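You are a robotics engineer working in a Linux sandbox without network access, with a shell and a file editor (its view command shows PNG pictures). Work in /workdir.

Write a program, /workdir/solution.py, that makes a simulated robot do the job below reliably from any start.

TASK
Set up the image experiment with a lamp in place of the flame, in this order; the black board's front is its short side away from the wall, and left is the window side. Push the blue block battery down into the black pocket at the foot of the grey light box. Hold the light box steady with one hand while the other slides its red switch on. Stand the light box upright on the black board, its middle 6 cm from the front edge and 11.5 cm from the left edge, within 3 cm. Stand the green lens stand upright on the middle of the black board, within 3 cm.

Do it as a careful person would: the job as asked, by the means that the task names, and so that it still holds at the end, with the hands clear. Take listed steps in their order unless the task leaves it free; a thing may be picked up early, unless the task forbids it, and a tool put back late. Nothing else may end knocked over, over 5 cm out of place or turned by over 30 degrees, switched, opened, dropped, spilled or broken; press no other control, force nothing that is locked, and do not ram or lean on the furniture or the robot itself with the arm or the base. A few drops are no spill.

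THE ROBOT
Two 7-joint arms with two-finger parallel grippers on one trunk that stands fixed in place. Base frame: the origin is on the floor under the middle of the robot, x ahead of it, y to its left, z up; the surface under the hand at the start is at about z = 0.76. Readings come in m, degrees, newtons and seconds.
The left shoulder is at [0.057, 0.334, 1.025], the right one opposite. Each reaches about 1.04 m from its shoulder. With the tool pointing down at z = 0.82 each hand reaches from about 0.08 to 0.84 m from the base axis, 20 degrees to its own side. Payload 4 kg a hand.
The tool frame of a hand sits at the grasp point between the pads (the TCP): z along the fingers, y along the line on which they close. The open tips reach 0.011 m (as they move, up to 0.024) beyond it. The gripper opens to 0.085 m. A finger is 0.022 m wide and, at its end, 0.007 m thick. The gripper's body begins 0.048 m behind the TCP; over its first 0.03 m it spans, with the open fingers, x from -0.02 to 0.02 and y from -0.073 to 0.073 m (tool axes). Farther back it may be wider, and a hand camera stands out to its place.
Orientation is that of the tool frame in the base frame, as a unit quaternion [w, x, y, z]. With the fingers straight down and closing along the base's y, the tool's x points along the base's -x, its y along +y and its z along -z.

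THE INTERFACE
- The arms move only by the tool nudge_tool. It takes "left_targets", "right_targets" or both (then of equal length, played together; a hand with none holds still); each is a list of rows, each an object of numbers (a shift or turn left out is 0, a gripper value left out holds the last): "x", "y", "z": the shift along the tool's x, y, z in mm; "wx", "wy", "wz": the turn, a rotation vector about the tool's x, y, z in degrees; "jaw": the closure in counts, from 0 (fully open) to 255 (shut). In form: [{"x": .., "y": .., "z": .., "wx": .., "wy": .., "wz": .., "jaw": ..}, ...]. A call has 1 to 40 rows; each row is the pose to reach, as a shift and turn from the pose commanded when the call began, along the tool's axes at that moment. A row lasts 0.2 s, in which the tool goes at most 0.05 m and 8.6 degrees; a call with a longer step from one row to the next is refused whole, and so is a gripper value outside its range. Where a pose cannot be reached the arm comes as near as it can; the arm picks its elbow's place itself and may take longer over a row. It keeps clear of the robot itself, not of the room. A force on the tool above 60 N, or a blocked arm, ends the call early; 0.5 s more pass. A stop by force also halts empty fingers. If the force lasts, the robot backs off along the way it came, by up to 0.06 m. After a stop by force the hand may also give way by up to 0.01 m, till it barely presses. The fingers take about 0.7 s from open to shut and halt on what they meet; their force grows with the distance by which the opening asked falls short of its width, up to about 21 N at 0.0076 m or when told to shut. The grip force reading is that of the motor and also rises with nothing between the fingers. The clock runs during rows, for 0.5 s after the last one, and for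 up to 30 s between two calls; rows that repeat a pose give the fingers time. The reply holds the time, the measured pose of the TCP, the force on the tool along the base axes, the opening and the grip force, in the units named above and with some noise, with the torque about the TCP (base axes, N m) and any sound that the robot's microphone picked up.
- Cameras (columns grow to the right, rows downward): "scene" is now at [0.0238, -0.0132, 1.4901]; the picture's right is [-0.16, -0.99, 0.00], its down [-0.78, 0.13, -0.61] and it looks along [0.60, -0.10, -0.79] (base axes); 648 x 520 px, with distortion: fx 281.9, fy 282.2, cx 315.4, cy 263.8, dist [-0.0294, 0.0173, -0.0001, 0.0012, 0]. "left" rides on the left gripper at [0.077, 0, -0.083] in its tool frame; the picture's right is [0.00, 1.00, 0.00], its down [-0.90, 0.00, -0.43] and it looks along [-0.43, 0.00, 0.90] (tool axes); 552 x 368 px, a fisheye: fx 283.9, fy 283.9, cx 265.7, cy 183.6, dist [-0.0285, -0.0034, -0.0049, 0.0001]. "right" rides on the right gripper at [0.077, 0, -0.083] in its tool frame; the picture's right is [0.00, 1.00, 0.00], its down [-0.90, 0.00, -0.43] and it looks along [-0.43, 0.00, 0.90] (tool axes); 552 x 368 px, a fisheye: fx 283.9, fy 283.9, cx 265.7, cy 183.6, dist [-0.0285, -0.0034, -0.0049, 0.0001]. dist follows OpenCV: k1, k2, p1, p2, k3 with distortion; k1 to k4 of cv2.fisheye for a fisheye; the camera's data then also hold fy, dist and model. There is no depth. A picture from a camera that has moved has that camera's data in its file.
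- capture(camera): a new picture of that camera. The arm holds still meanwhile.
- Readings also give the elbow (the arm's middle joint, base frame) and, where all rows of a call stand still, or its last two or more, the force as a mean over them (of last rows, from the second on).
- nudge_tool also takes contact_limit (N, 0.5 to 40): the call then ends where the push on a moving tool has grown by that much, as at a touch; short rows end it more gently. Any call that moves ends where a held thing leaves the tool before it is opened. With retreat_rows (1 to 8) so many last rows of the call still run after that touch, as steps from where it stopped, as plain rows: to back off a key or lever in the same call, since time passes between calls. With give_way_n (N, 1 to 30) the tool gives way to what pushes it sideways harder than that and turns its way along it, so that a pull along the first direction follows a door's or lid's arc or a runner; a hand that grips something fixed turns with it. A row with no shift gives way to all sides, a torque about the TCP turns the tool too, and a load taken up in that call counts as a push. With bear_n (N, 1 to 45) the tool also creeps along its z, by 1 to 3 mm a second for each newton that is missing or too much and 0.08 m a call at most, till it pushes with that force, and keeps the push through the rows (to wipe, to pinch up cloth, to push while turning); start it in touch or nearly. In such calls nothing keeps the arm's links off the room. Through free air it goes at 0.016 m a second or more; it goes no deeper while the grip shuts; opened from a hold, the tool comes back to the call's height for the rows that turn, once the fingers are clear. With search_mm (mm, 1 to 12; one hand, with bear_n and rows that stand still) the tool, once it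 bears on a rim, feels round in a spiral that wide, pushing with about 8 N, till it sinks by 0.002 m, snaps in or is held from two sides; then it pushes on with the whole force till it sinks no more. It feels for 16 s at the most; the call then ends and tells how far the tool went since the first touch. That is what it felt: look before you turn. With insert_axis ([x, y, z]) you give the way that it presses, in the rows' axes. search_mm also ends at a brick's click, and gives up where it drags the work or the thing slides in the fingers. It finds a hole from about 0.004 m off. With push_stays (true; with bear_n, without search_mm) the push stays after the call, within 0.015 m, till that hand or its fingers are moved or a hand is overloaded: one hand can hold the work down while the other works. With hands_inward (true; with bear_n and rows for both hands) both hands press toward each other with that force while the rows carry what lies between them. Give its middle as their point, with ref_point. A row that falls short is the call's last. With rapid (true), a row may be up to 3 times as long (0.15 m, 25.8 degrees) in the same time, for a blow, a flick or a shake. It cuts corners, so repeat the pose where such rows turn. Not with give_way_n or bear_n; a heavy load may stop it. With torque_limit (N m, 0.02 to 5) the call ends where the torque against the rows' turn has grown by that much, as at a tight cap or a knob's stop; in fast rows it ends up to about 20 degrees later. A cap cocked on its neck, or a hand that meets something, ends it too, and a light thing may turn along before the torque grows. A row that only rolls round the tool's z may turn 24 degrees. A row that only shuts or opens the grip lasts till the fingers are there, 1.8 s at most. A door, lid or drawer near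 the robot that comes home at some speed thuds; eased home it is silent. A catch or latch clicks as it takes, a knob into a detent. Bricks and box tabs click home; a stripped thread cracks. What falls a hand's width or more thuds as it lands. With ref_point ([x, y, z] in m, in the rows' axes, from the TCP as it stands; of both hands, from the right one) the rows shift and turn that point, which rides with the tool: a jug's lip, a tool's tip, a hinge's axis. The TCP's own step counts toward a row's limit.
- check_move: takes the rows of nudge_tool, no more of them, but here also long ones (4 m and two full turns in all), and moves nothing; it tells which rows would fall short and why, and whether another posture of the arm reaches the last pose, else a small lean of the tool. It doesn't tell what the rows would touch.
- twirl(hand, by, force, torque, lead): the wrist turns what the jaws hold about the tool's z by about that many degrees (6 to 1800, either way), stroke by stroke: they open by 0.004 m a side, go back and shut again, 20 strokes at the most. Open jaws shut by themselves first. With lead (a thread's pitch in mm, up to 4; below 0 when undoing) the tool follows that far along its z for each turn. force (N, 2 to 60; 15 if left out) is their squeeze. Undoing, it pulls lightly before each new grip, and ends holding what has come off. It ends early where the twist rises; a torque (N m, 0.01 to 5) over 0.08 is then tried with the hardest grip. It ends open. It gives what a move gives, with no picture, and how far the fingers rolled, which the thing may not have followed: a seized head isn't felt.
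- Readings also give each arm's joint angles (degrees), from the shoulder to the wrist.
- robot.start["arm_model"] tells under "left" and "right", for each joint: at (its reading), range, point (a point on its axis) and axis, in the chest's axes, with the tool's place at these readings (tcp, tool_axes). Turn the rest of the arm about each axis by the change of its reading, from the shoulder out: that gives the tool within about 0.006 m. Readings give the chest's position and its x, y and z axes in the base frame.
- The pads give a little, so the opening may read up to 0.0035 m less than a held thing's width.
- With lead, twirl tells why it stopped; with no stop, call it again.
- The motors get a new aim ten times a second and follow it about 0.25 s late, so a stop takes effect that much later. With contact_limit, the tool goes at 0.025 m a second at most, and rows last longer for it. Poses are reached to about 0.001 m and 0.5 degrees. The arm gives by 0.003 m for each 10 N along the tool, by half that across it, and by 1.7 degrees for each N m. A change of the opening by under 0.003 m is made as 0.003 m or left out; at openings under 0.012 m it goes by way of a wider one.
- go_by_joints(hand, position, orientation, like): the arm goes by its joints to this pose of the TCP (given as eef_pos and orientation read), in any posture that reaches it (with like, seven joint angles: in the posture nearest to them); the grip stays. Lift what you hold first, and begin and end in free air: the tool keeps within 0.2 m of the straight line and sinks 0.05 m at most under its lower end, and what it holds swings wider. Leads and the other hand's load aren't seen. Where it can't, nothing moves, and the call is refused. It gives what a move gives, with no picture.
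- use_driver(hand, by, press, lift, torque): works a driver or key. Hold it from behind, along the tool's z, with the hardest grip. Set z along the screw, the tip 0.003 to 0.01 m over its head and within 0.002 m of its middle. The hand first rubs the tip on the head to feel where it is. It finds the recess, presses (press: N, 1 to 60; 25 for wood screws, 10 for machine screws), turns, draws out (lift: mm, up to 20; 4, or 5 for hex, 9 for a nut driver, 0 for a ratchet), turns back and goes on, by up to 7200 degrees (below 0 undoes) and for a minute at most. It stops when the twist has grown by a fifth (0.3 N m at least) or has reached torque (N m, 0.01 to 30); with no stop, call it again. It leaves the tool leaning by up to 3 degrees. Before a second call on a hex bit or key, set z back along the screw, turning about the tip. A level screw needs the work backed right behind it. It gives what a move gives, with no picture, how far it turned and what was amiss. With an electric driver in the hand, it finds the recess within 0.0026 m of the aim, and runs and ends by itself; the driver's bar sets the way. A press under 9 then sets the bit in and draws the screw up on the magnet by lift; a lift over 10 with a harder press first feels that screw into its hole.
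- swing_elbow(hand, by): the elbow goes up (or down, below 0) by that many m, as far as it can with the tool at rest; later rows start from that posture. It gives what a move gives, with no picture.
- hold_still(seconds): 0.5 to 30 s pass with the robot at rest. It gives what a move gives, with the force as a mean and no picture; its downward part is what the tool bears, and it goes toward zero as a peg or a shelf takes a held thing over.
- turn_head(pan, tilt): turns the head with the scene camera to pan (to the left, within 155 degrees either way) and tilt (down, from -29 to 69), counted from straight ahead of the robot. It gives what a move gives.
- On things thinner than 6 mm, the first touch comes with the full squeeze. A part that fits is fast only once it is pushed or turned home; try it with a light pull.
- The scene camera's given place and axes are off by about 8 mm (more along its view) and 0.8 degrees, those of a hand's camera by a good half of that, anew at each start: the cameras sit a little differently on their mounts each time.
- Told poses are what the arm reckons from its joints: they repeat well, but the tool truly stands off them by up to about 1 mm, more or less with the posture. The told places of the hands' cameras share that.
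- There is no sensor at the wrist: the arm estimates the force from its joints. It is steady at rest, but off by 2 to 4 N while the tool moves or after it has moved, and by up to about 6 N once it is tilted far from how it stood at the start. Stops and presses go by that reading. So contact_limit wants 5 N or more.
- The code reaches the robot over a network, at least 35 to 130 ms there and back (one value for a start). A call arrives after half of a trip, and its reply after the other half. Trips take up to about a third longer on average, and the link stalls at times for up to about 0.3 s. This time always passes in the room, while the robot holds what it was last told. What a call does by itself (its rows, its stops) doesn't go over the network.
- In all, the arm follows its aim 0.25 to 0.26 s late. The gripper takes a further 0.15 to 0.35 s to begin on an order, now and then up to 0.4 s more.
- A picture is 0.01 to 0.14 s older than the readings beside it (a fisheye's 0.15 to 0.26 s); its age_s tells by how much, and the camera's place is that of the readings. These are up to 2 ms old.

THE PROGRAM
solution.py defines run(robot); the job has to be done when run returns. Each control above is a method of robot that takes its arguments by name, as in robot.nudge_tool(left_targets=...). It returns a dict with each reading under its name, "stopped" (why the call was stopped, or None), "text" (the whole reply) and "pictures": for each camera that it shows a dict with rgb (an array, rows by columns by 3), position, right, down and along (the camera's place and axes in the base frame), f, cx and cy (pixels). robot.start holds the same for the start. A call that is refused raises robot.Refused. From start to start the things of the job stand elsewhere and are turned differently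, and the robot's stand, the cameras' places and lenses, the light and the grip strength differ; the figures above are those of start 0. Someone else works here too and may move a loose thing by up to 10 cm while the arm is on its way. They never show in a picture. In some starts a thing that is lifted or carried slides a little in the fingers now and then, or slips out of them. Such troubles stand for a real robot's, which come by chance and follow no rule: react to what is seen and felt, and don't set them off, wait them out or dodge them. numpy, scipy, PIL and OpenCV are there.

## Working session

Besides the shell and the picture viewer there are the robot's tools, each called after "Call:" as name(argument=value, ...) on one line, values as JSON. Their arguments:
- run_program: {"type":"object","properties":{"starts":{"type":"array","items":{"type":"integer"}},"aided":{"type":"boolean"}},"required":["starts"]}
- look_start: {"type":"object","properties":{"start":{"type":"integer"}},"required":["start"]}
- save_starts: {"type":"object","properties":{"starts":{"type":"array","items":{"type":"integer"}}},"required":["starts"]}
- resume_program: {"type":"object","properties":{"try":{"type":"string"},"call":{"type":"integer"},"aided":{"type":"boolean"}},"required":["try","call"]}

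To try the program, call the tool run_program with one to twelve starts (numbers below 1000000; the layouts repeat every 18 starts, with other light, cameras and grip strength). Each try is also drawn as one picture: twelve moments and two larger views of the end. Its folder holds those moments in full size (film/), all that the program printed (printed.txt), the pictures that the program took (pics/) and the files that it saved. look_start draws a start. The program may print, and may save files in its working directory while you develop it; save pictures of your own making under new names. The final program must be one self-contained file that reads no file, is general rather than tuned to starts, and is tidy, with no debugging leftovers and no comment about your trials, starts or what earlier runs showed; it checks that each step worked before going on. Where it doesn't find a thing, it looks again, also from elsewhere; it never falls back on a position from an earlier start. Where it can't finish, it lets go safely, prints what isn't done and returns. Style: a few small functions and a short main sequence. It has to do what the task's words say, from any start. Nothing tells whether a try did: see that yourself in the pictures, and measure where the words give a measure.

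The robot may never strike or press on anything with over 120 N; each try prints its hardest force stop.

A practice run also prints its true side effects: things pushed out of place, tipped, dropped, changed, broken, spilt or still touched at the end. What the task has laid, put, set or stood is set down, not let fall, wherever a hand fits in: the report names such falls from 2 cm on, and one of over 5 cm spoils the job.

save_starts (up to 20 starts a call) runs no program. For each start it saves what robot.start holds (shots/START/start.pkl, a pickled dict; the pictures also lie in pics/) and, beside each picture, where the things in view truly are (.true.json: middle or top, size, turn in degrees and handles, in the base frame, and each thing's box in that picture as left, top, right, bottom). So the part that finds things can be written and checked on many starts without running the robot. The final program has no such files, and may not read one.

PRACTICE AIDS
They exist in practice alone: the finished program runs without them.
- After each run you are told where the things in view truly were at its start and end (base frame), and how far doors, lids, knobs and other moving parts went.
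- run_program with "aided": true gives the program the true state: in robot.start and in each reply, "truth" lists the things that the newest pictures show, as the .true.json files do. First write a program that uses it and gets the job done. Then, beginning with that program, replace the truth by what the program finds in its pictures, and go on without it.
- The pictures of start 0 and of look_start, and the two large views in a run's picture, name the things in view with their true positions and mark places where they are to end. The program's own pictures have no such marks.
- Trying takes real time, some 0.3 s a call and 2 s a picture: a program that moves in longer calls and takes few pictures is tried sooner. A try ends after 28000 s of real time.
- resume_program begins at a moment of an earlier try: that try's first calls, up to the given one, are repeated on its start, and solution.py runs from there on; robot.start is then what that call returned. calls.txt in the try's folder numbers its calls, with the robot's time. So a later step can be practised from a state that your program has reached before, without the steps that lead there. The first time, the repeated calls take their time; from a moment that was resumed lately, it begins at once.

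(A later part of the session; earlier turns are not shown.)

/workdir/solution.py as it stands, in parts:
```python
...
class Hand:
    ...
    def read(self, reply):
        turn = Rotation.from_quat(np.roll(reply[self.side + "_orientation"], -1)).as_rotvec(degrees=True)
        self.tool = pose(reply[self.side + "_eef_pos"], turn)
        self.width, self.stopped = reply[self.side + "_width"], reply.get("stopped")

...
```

Call:
run_program(starts=[2028,2029,2030,2031,2032,2033,540002,540005,540008,540011,540013,540015], aided=false)

```text
start 2028: the program ran to its end; ended at 1015 s after 521 calls; force stops 0; side effects: none; picture: runs/024_start2028/film.png
truly, at the start (base frame, m): block battery middle [0.484, 0.083, 0.784], turned 74.0 degrees; light box battery well top [0.61, 0.089, 0.764], turned 34.0 degrees; light box middle [0.601, 0.101, 0.818], turned 34.0 degrees; light box switch middle [0.585, 0.11, 0.882], slid to 0.0 (shut 0.0, open 0.016); base board middle [0.863, -0.094, 0.768], turned -92.0 degrees; medium-focus convex lens stand middle [0.6, -0.3, 0.82], turned -90.0 degrees
truly, at the end (base frame, m): block battery middle [0.684, -0.093, 0.804], turned -92.0 degrees; light box battery well top [0.685, -0.094, 0.78], turned -92.0 degrees; light box middle [0.7, -0.094, 0.833], turned -92.0 degrees; light box switch middle [0.716, -0.103, 0.897], slid to 0.016 (shut 0.0, open 0.016); base board middle [0.863, -0.094, 0.768], turned -92.0 degrees; medium-focus convex lens stand middle [0.864, -0.093, 0.835], turned -91.0 degrees; lighter trigger middle [0.588, 0.516, 0.77], slid to -0.0 (shut 0.0, open 0.008); gas lighter middle [0.593, 0.501, 0.77], turned -90.0 degrees
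truly, parts that move: light box switch slides from 0 (shut) to 16 (open) mm: 0 at the start, 0 to 16 on the way, 16 at the end; lighter trigger slides from 0 (shut) to 8 (open) mm: -0 at the start, -0 to -0 on the way, -0 at the end; lens slit turns from 55 (shut) to 0 (open) degrees: 55 at the start, 55 to 55 on the way, 55 at the end
Taking it up again: the battery isn't as it was last seen.
Taking it up again: the battery slipped out.
Taking it up again: the right hand didn't arrive (stopped in row 4 (right hand): the held thing left the tool; the commanded pose is now the measured one).
Taking it up again: the right hand didn't arrive (stopped in row 3 (right hand): the held thing left the tool; the commanded pose is now the measured one).

start 2029: the program ran to its end; ended at 974 s after 499 calls; force stops 0; side effects: none; picture: runs/024_start2029/film.png
truly, at the start (base frame, m): block battery middle [0.481, 0.009, 0.784], turned -116.0 degrees; light box battery well top [0.616, 0.231, 0.764], turned -139.0 degrees; light box middle [0.626, 0.22, 0.818], turned -139.0 degrees; light box switch middle [0.642, 0.213, 0.882], slid to 0.0 (shut 0.0, open 0.016); base board middle [0.863, -0.044, 0.768], turned -92.0 degrees; medium-focus convex lens stand middle [0.671, -0.227, 0.82], turned 83.0 degrees
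truly, at the end (base frame, m): block battery middle [0.686, -0.041, 0.804], turned -92.0 degrees; light box battery well top [0.685, -0.042, 0.78], turned -92.0 degrees; light box middle [0.7, -0.043, 0.833], turned -92.0 degrees; light box switch middle [0.716, -0.051, 0.897], slid to 0.016 (shut 0.0, open 0.016); base board middle [0.863, -0.044, 0.768], turned -92.0 degrees; medium-focus convex lens stand middle [0.864, -0.042, 0.835], turned 89.0 degrees; lighter trigger middle [0.588, 0.566, 0.77], slid to -0.0 (shut 0.0, open 0.008); gas lighter middle [0.593, 0.551, 0.77], turned -90.0 degrees
truly, parts that move: light box switch slides from 0 (shut) to 16 (open) mm: 0 at the start, 0 to 16 on the way, 16 at the end; lighter trigger slides from 0 (shut) to 8 (open) mm: -0 at the start, -0 to -0 on the way, -0 at the end; lens slit turns from 55 (shut) to 0 (open) degrees: 55 at the start, 55 to 55 on the way, 55 at the end
Taking it up again: the battery isn't as it was last seen.
Taking it up again: the battery has slid in the fingers.
Taking it up again: the battery has slid in the fingers.

start 2030: the program ran to its end; ended at 686 s after 355 calls; force stops 0; side effects: none; picture: runs/024_start2030/film.png
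truly, at the start (base frame, m): block battery middle [0.347, 0.006, 0.784], turned -47.0 degrees; light box battery well top [0.567, 0.123, 0.764], turned -163.0 degrees; light box middle [0.572, 0.109, 0.818], turned -163.0 degrees; light box switch middle [0.584, 0.095, 0.882], slid to 0.0 (shut 0.0, open 0.016); base board middle [0.772, -0.103, 0.768], turned -89.0 degrees; medium-focus convex lens stand middle [0.545, -0.276, 0.82], turned -133.0 degrees
truly, at the end (base frame, m): block battery middle [0.594, -0.111, 0.804], turned -89.0 degrees; light box battery well top [0.593, -0.111, 0.78], turned -89.0 degrees; light box middle [0.608, -0.111, 0.833], turned -89.0 degrees; light box switch middle [0.624, -0.119, 0.897], slid to 0.016 (shut 0.0, open 0.016); base board middle [0.772, -0.103, 0.768], turned -89.0 degrees; medium-focus convex lens stand middle [0.774, -0.1, 0.835], turned -89.0 degrees; lighter trigger middle [0.538, 0.516, 0.77], slid to -0.0 (shut 0.0, open 0.008); gas lighter middle [0.543, 0.502, 0.77], turned -90.0 degrees; candle snuffer middle [0.629, 0.514, 0.774], turned -86.0 degrees; candle middle [0.68, 0.34, 0.804], turned -70.0 degrees
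truly, parts that move: light box switch slides from 0 (shut) to 16 (open) mm: 0 at the start, 0 to 16 on the way, 16 at the end; lighter trigger slides from 0 (shut) to 8 (open) mm: -0 at the start, -0 to -0 on the way, -0 at the end; lens slit turns from 55 (shut) to 0 (open) degrees: 55 at the start, 55 to 55 on the way, 55 at the end
Taking it up again: the battery isn't as it was last seen.

start 2031: the program ran to its end; ended at 703 s after 377 calls; force stops 0; side effects: none; picture: runs/024_start2031/film.png
truly, at the start (base frame, m): block battery middle [0.371, 0.078, 0.784], turned -34.0 degrees; light box battery well top [0.551, 0.232, 0.764], turned -166.0 degrees; light box middle [0.554, 0.218, 0.818], turned -166.0 degrees; light box switch middle [0.566, 0.204, 0.882], slid to 0.0 (shut 0.0, open 0.016); base board middle [0.805, -0.022, 0.768], turned 98.0 degrees; medium-focus convex lens stand middle [0.6, -0.2, 0.82], turned -90.0 degrees
truly, at the end (base frame, m): block battery middle [0.63, -0.05, 0.804], turned -83.0 degrees; light box battery well top [0.629, -0.05, 0.78], turned -83.0 degrees; light box middle [0.644, -0.048, 0.833], turned -83.0 degrees; light box switch middle [0.661, -0.054, 0.897], slid to 0.016 (shut 0.0, open 0.016); base board middle [0.805, -0.022, 0.768], turned 97.0 degrees; medium-focus convex lens stand middle [0.807, -0.022, 0.835], turned -83.0 degrees; lighter trigger middle [0.588, 0.616, 0.77], slid to -0.0 (shut 0.0, open 0.008)
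truly, parts that move: light box switch slides from 0 (shut) to 16 (open) mm: 0 at the start, 0 to 16 on the way, 16 at the end; lighter trigger slides from 0 (shut) to 8 (open) mm: -0 at the start, -0 to -0 on the way, -0 at the end; lens slit turns from 55 (shut) to 0 (open) degrees: 55 at the start, 55 to 55 on the way, 55 at the end
Taking it up again: the battery isn't as it was last seen.

start 2032: the program ran to its end; ended at 767 s after 360 calls; force stops 0; side effects: none; picture: runs/024_start2032/film.png
truly, at the start (base frame, m): block battery middle [0.267, 0.044, 0.784], turned 93.0 degrees; light box battery well top [0.493, 0.07, 0.764], turned 59.0 degrees; light box middle [0.48, 0.078, 0.818], turned 59.0 degrees; light box switch middle [0.462, 0.079, 0.882], slid to 0.0 (shut 0.0, open 0.016); base board middle [0.763, -0.044, 0.768], turned -92.0 degrees; medium-focus convex lens stand middle [0.491, -0.259, 0.82], turned 164.0 degrees; candle middle [0.63, 0.39, 0.804], turned -70.0 degrees
truly, at the end (base frame, m): block battery middle [0.585, -0.046, 0.804], turned -92.0 degrees; light box battery well top [0.585, -0.046, 0.78], turned -92.0 degrees; light box middle [0.6, -0.047, 0.833], turned -92.0 degrees; light box switch middle [0.616, -0.055, 0.897], slid to 0.016 (shut 0.0, open 0.016); base board middle [0.763, -0.044, 0.768], turned -92.0 degrees; medium-focus convex lens stand middle [0.765, -0.045, 0.835], turned 88.0 degrees; lighter trigger middle [0.488, 0.566, 0.77], slid to -0.0 (shut 0.0, open 0.008); gas lighter middle [0.493, 0.551, 0.77], turned -90.0 degrees; candle middle [0.63, 0.39, 0.804], turned -70.0 degrees; candle snuffer middle [0.579, 0.564, 0.774], turned -86.0 degrees
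truly, parts that move: light box switch slides from 0 (shut) to 16 (open) mm: 0 at the start, 0 to 16 on the way, 16 at the end; lighter trigger slides from 0 (shut) to 8 (open) mm: -0 at the start, -0 to -0 on the way, -0 at the end; lens slit turns from 55 (shut) to 0 (open) degrees: 55 at the start, 55 to 55 on the way, 55 at the end
Taking it up again: the battery isn't as it was last seen.

start 2033: the program ran to its end; ended at 710 s after 346 calls; force stops 0; side effects: none; picture: runs/024_start2033/film.png
truly, at the start (base frame, m): block battery middle [0.28, 0.102, 0.784], turned -1.0 degrees; light box battery well top [0.47, 0.171, 0.764], turned -71.0 degrees; light box middle [0.485, 0.176, 0.818], turned -71.0 degrees; light box switch middle [0.497, 0.189, 0.882], slid to 0.0 (shut 0.0, open 0.016); base board middle [0.763, -0.044, 0.768], turned -92.0 degrees; medium-focus convex lens stand middle [0.533, -0.25, 0.82], turned 0.0 degrees
truly, at the end (base frame, m): block battery middle [0.585, -0.044, 0.804], turned -92.0 degrees; light box battery well top [0.583, -0.044, 0.78], turned -92.0 degrees; light box middle [0.598, -0.045, 0.833], turned -92.0 degrees; light box switch middle [0.614, -0.053, 0.897], slid to 0.016 (shut 0.0, open 0.016); base board middle [0.763, -0.044, 0.768], turned -92.0 degrees; medium-focus convex lens stand middle [0.764, -0.046, 0.835], turned 89.0 degrees; lighter trigger middle [0.488, 0.566, 0.77], slid to -0.0 (shut 0.0, open 0.008); gas lighter middle [0.493, 0.551, 0.77], turned -90.0 degrees; candle middle [0.63, 0.39, 0.804], turned -70.0 degrees; candle snuffer middle [0.579, 0.564, 0.774], turned -86.0 degrees
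truly, parts that move: light box switch slides from 0 (shut) to 16 (open) mm: 0 at the start, 0 to 16 on the way, 16 at the end; lighter trigger slides from 0 (shut) to 8 (open) mm: -0 at the start, -0 to -0 on the way, -0 at the end; lens slit turns from 55 (shut) to 0 (open) degrees: 55 at the start, 55 to 55 on the way, 55 at the end

start 540002: the program ran to its end; ended at 716 s after 369 calls; force stops 0; side effects: none; picture: runs/024_start540002/film.png
truly, at the start (base frame, m): block battery middle [0.485, -0.113, 0.784], turned 119.0 degrees; light box battery well top [0.549, 0.122, 0.764], turned -21.0 degrees; light box middle [0.555, 0.136, 0.818], turned -21.0 degrees; light box switch middle [0.553, 0.154, 0.882], slid to 0.0 (shut 0.0, open 0.016); base board middle [0.813, -0.044, 0.768], turned -92.0 degrees; medium-focus convex lens stand middle [0.554, -0.242, 0.82], turned -158.0 degrees
truly, at the end (base frame, m): block battery middle [0.633, -0.041, 0.804], turned -91.0 degrees; light box battery well top [0.635, -0.043, 0.78], turned -91.0 degrees; light box middle [0.65, -0.043, 0.833], turned -91.0 degrees; light box switch middle [0.666, -0.051, 0.897], slid to 0.016 (shut 0.0, open 0.016); base board middle [0.813, -0.044, 0.768], turned -92.0 degrees; medium-focus convex lens stand middle [0.816, -0.042, 0.835], turned -91.0 degrees; lighter trigger middle [0.538, 0.566, 0.77], slid to -0.0 (shut 0.0, open 0.008); gas lighter middle [0.543, 0.551, 0.77], turned -90.0 degrees; candle middle [0.68, 0.39, 0.804], turned -70.0 degrees
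truly, parts that move: light box switch slides from 0 (shut) to 16 (open) mm: 0 at the start, 0 to 16 on the way, 16 at the end; lighter trigger slides from 0 (shut) to 8 (open) mm: -0 at the start, -0 to -0 on the way, -0 at the end; lens slit turns from 55 (shut) to 0 (open) degrees: 55 at the start, 55 to 55 on the way, 55 at the end

start 540005: the program ran to its end; ended at 783 s after 375 calls; force stops 0; side effects: none; picture: runs/024_start540005/film.png
truly, at the start (base frame, m): block battery middle [0.503, 0.07, 0.784], turned 180.0 degrees; light box battery well top [0.546, 0.262, 0.764], turned -152.0 degrees; light box middle [0.553, 0.249, 0.818], turned -152.0 degrees; light box switch middle [0.568, 0.238, 0.882], slid to 0.0 (shut 0.0, open 0.016); base board middle [0.813, 0.006, 0.768], turned -92.0 degrees; medium-focus convex lens stand middle [0.561, -0.171, 0.82], turned 123.0 degrees
truly, at the end (base frame, m): block battery middle [0.634, 0.005, 0.804], turned -92.0 degrees; light box battery well top [0.634, 0.006, 0.78], turned -91.0 degrees; light box middle [0.649, 0.005, 0.833], turned -91.0 degrees; light box switch middle [0.665, -0.003, 0.897], slid to 0.016 (shut 0.0, open 0.016); base board middle [0.813, 0.006, 0.768], turned -92.0 degrees; medium-focus convex lens stand middle [0.814, 0.005, 0.835], turned 89.0 degrees; gas lighter middle [0.543, 0.601, 0.77], turned -90.0 degrees; candle middle [0.68, 0.44, 0.804], turned -70.0 degrees
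truly, parts that move: light box switch slides from 0 (shut) to 16 (open) mm: 0 at the start, 0 to 16 on the way, 16 at the end; lighter trigger slides from 0 (shut) to 8 (open) mm: -0 at the start, -0 to -0 on the way, -0 at the end; lens slit turns from 55 (shut) to 0 (open) degrees: 55 at the start, 55 to 55 on the way, 55 at the end

start 540008: the program ran to its end; ended at 695 s after 361 calls; force stops 0; side effects: none; picture: runs/024_start540008/film.png
truly, at the start (base frame, m): block battery middle [0.461, -0.014, 0.784], turned 148.0 degrees; light box battery well top [0.563, 0.162, 0.764], turned 24.0 degrees; light box middle [0.557, 0.176, 0.818], turned 24.0 degrees; light box switch middle [0.543, 0.188, 0.882], slid to 0.0 (shut 0.0, open 0.016); base board middle [0.813, -0.044, 0.768], turned -92.0 degrees; medium-focus convex lens stand middle [0.576, -0.24, 0.82], turned 95.0 degrees
truly, at the end (base frame, m): block battery middle [0.636, -0.044, 0.804], turned -92.0 degrees; light box battery well top [0.635, -0.044, 0.78], turned -92.0 degrees; light box middle [0.65, -0.044, 0.833], turned -92.0 degrees; light box switch middle [0.666, -0.053, 0.897], slid to 0.016 (shut 0.0, open 0.016); base board middle [0.813, -0.044, 0.768], turned -92.0 degrees; medium-focus convex lens stand middle [0.815, -0.044, 0.835], turned 88.0 degrees; lighter trigger middle [0.538, 0.566, 0.77], slid to -0.0 (shut 0.0, open 0.008); gas lighter middle [0.543, 0.551, 0.77], turned -90.0 degrees; candle middle [0.68, 0.39, 0.804], turned -70.0 degrees
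truly, parts that move: light box switch slides from 0 (shut) to 16 (open) mm: 0 at the start, 0 to 16 on the way, 16 at the end; lighter trigger slides from 0 (shut) to 8 (open) mm: -0 at the start, -0 to -0 on the way, -0 at the end; lens slit turns from 55 (shut) to 0 (open) degrees: 55 at the start, 55 to 55 on the way, 55 at the end

start 540011: the program ran to its end; ended at 933 s after 483 calls; force stops 0; side effects: none; picture: runs/024_start540011/film.png
truly, at the start (base frame, m): block battery middle [0.527, 0.086, 0.784], turned 24.0 degrees; light box battery well top [0.578, 0.139, 0.764], turned -87.0 degrees; light box middle [0.593, 0.14, 0.818], turned -87.0 degrees; light box switch middle [0.609, 0.149, 0.882], slid to 0.0 (shut 0.0, open 0.016); base board middle [0.799, -0.029, 0.768], turned 87.0 degrees; medium-focus convex lens stand middle [0.604, -0.229, 0.82], turned -65.0 degrees
truly, at the end (base frame, m): block battery middle [0.621, -0.023, 0.804], turned -93.0 degrees; light box battery well top [0.621, -0.024, 0.78], turned -93.0 degrees; light box middle [0.636, -0.025, 0.833], turned -93.0 degrees; light box switch middle [0.652, -0.034, 0.897], slid to 0.016 (shut 0.0, open 0.016); base board middle [0.799, -0.029, 0.768], turned 87.0 degrees; medium-focus convex lens stand middle [0.8, -0.027, 0.835], turned -93.0 degrees; lighter trigger middle [0.588, 0.566, 0.77], slid to -0.0 (shut 0.0, open 0.008); gas lighter middle [0.593, 0.551, 0.77], turned -90.0 degrees
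truly, parts that move: light box switch slides from 0 (shut) to 16 (open) mm: 0 at the start, 0 to 16 on the way, 16 at the end; lighter trigger slides from 0 (shut) to 8 (open) mm: -0 at the start, -0 to -0 on the way, -0 at the end; lens slit turns from 55 (shut) to 0 (open) degrees: 55 at the start, 55 to 55 on the way, 55 at the end
Taking it up again: the battery isn't as it was last seen.

start 540013: the program ran to its end; ended at 801 s after 411 calls; force stops 0; side effects: none; picture: runs/024_start540013/film.png
truly, at the start (base frame, m): block battery middle [0.481, 0.009, 0.784], turned -116.0 degrees; light box battery well top [0.616, 0.231, 0.764], turned -139.0 degrees; light box middle [0.626, 0.22, 0.818], turned -139.0 degrees; light box switch middle [0.642, 0.213, 0.882], slid to 0.0 (shut 0.0, open 0.016); base board middle [0.863, -0.044, 0.768], turned -92.0 degrees; medium-focus convex lens stand middle [0.671, -0.227, 0.82], turned 83.0 degrees
truly, at the end (base frame, m): block battery middle [0.684, -0.041, 0.804], turned -92.0 degrees; light box battery well top [0.685, -0.042, 0.78], turned -91.0 degrees; light box middle [0.7, -0.043, 0.833], turned -91.0 degrees; light box switch middle [0.716, -0.051, 0.897], slid to 0.016 (shut 0.0, open 0.016); base board middle [0.863, -0.044, 0.768], turned -92.0 degrees; medium-focus convex lens stand middle [0.864, -0.043, 0.835], turned 88.0 degrees; lighter trigger middle [0.588, 0.566, 0.77], slid to -0.0 (shut 0.0, open 0.008); gas lighter middle [0.593, 0.551, 0.77], turned -90.0 degrees
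truly, parts that move: light box switch slides from 0 (shut) to 16 (open) mm: 0 at the start, 0 to 16 on the way, 16 at the end; lighter trigger slides from 0 (shut) to 8 (open) mm: -0 at the start, -0 to -0 on the way, -0 at the end; lens slit turns from 55 (shut) to 0 (open) degrees: 55 at the start, 55 to 55 on the way, 55 at the end
Taking it up again: the battery isn't as it was last seen.

start 540015: the program ran to its end; ended at 741 s after 375 calls; force stops 0; side effects: none; picture: runs/024_start540015/film.png
truly, at the start (base frame, m): block battery middle [0.371, 0.078, 0.784], turned -34.0 degrees; light box battery well top [0.551, 0.232, 0.764], turned -166.0 degrees; light box middle [0.555, 0.218, 0.818], turned -166.0 degrees; light box switch middle [0.566, 0.204, 0.882], slid to 0.0 (shut 0.0, open 0.016); base board middle [0.805, -0.022, 0.768], turned 97.0 degrees; medium-focus convex lens stand middle [0.6, -0.2, 0.82], turned -90.0 degrees
truly, at the end (base frame, m): block battery middle [0.629, -0.05, 0.804], turned -83.0 degrees; light box battery well top [0.628, -0.051, 0.78], turned -82.0 degrees; light box middle [0.643, -0.049, 0.833], turned -82.0 degrees; light box switch middle [0.66, -0.055, 0.897], slid to 0.016 (shut 0.0, open 0.016); base board middle [0.805, -0.022, 0.768], turned 97.0 degrees; medium-focus convex lens stand middle [0.807, -0.02, 0.835], turned -82.0 degrees
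truly, parts that move: light box switch slides from 0 (shut) to 16 (open) mm: 0 at the start, 0 to 16 on the way, 16 at the end; lighter trigger slides from 0 (shut) to 8 (open) mm: -0 at the start, -0 to -0 on the way, -0 at the end; lens slit turns from 55 (shut) to 0 (open) degrees: 55 at the start, 55 to 55 on the way, 55 at the end
Taking it up again: the battery isn't as it was last seen.
```

```bash
cd /workdir; cmp solution.py runs/024_start540015/solution.py && echo same file; python - <<'E'
import numpy as np,glob,cv2,os
# start: box xy, board xy + turn, lens xy, as reported at the end
D={2016:(.579,-.01,.742,-.001,92,.742,0),2017:(.649,-.045,.813,-.044,-92,.814,-.043),2018:(.65,-.044,.813,-.044,-92,.813,-.043),
2019:(.626,-.074,.789,-.062,93,.789,-.062),2020:(.65,-.044,.813,-.044,-92,.815,-.043),2021:(.651,.004,.813,.006,-92,.814,.006),
2022:(.65,-.094,.813,-.094,-92,.814,-.093),2023:(.6,-.094,.763,-.094,-92,.763,-.092),2024:(.653,-.044,.813,-.044,-92,.815,-.043),
2025:(.701,-.044,.863,-.044,-92,.863,-.043),2026:(.648,-.094,.813,-.094,-92,.812,-.093),2027:(.636,-.026,.799,-.029,87,.801,-.029),
2028:(.7,-.094,.863,-.094,-92,.864,-.093),2029:(.7,-.043,.863,-.044,-92,.864,-.042),2030:(.608,-.111,.772,-.103,-89,.774,-.1),
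2031:(.644,-.048,.805,-.022,97,.807,-.022),2032:(.6,-.047,.763,-.044,-92,.765,-.045),2033:(.598,-.045,.763,-.044,-92,.764,-.046),
540002:(.65,-.043,.813,-.044,-92,.816,-.042),540005:(.649,.005,.813,.006,-92,.814,.005),540008:(.65,-.044,.813,-.044,-92,.815,-.044),
540011:(.636,-.025,.799,-.029,87,.8,-.027),540013:(.7,-.043,.863,-.044,-92,.864,-.043),540015:(.643,-.049,.805,-.022,97,.807,-.02)}
eb,el=[],[]
for s,(bx,by,x,y,t,lx,ly) in D.items():
    a=np.radians(t%180-90); f=np.array([np.cos(a),np.sin(a)]); l=np.array([-f[1],f[0]]); d=np.array([bx-x,by-y])
    front,left=.216+d@f,.11-d@l
    eb.append(np.hypot(front-.06,left-.115)); el.append(np.hypot(lx-x,ly-y))
print('box worst %.1f mm, lens worst %.1f mm'%(1e3*max(eb),1e3*max(el)))
for name,pat in (('final','runs/02[34]_*'),('earlier','runs/02[12]_*')):
    out={};seen=slid=0
    for r in sorted(glob.glob(pat)):
        p=open(r+'/printed.txt').read() if os.path.exists(r+'/printed.txt') else ''
        n=p.count('slipped out')+p.count('left the tool')
        if n: out[r.split('start')[1]]=n
        seen+='last seen' in p; slid+='has slid' in p
        assert 'Not done' not in p and 'glow' not in p
    print(name,len(glob.glob(pat)),'slips',out,'not-as-seen',seen,'slid',slid)
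tiles=[]
for r in sorted(glob.glob('runs/024_*')):
    fs=sorted(glob.glob(r+'/pics/*.png'),key=lambda f:int(os.path.basename(f).split('_')[0]))
    k=max(i for i,f in enumerate(fs) if 'left' in f)
    for f in (fs[k-2],fs[k],fs[-1]):
        im=cv2.resize(cv2.imread(f),(270,180),interpolation=cv2.INTER_AREA); cv2.putText(im,r.split('start')[1],(2,14),0,0.5,(0,0,255),1); tiles.append(im)
cv2.imwrite('/tmp/a.png',np.vstack([np.hstack(tiles[i:i+6]) for i in range(0,len(tiles),6)]))
E
```

```text
same file
box worst 9.0 mm, lens worst 3.6 mm
final 24 slips {'2019': 1, '2024': 1, '2027': 3, '2028': 3} not-as-seen 17 slid 1
earlier 18 slips {'110': 1, '116': 7, '124': 1} not-as-seen 9 slid 1
```

View /tmp/a.png

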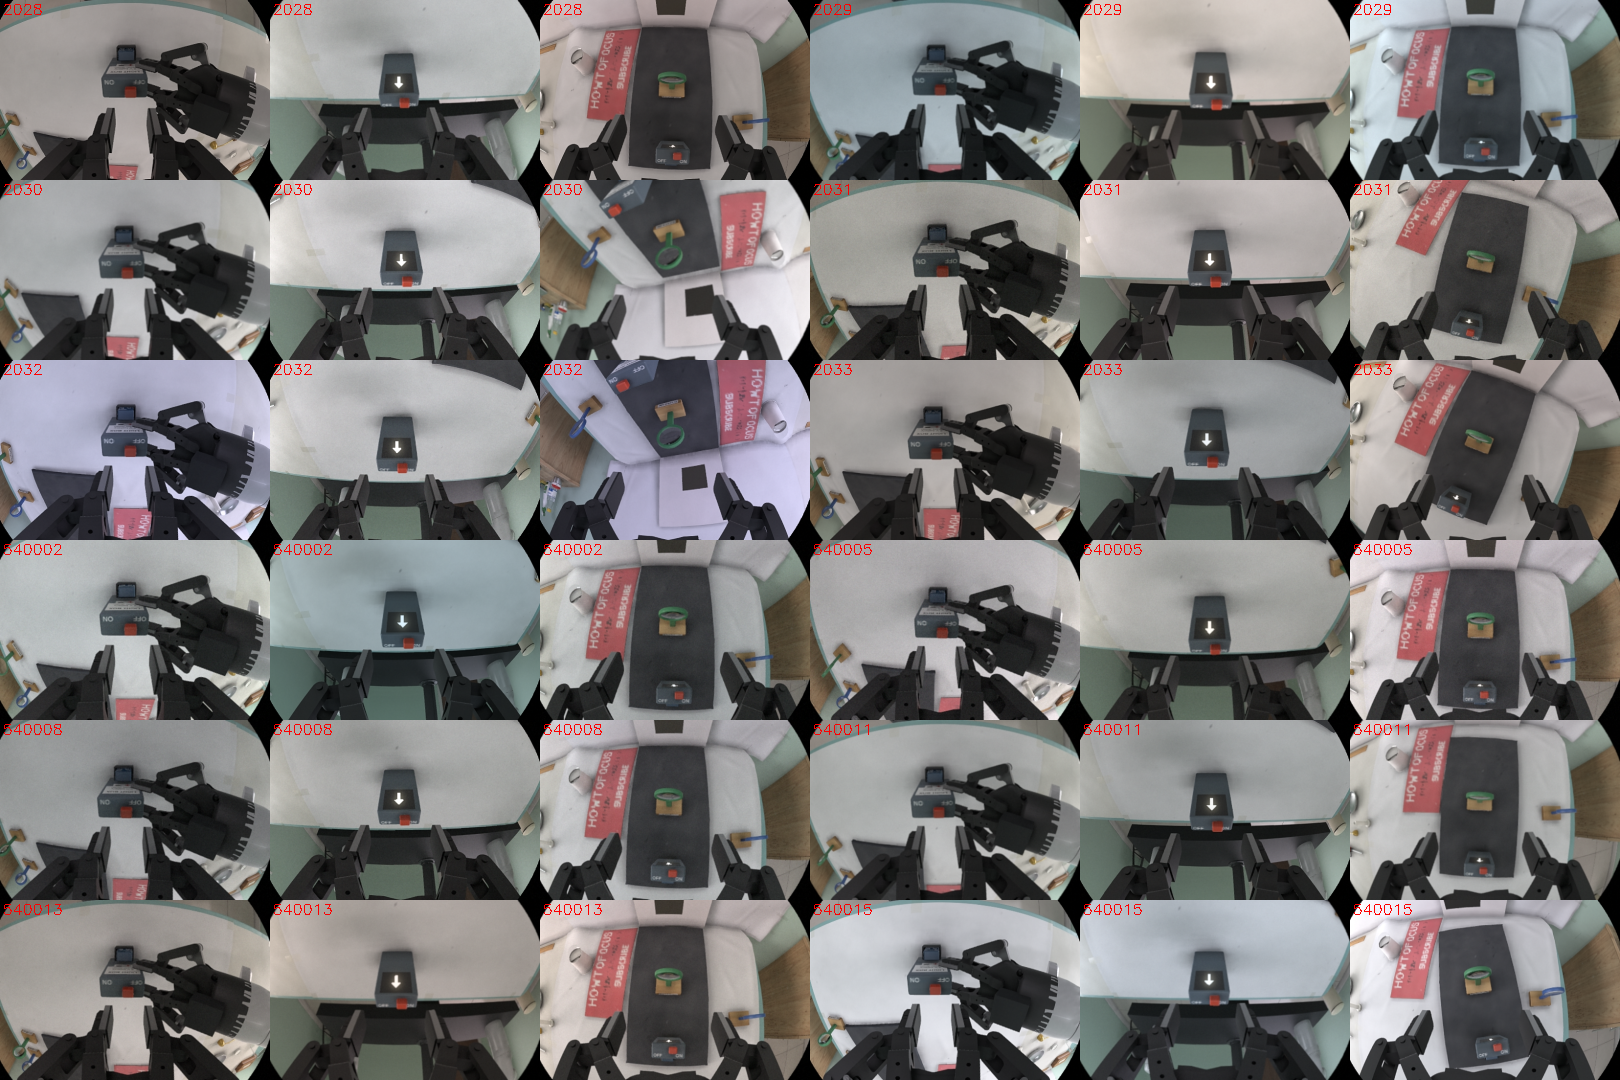

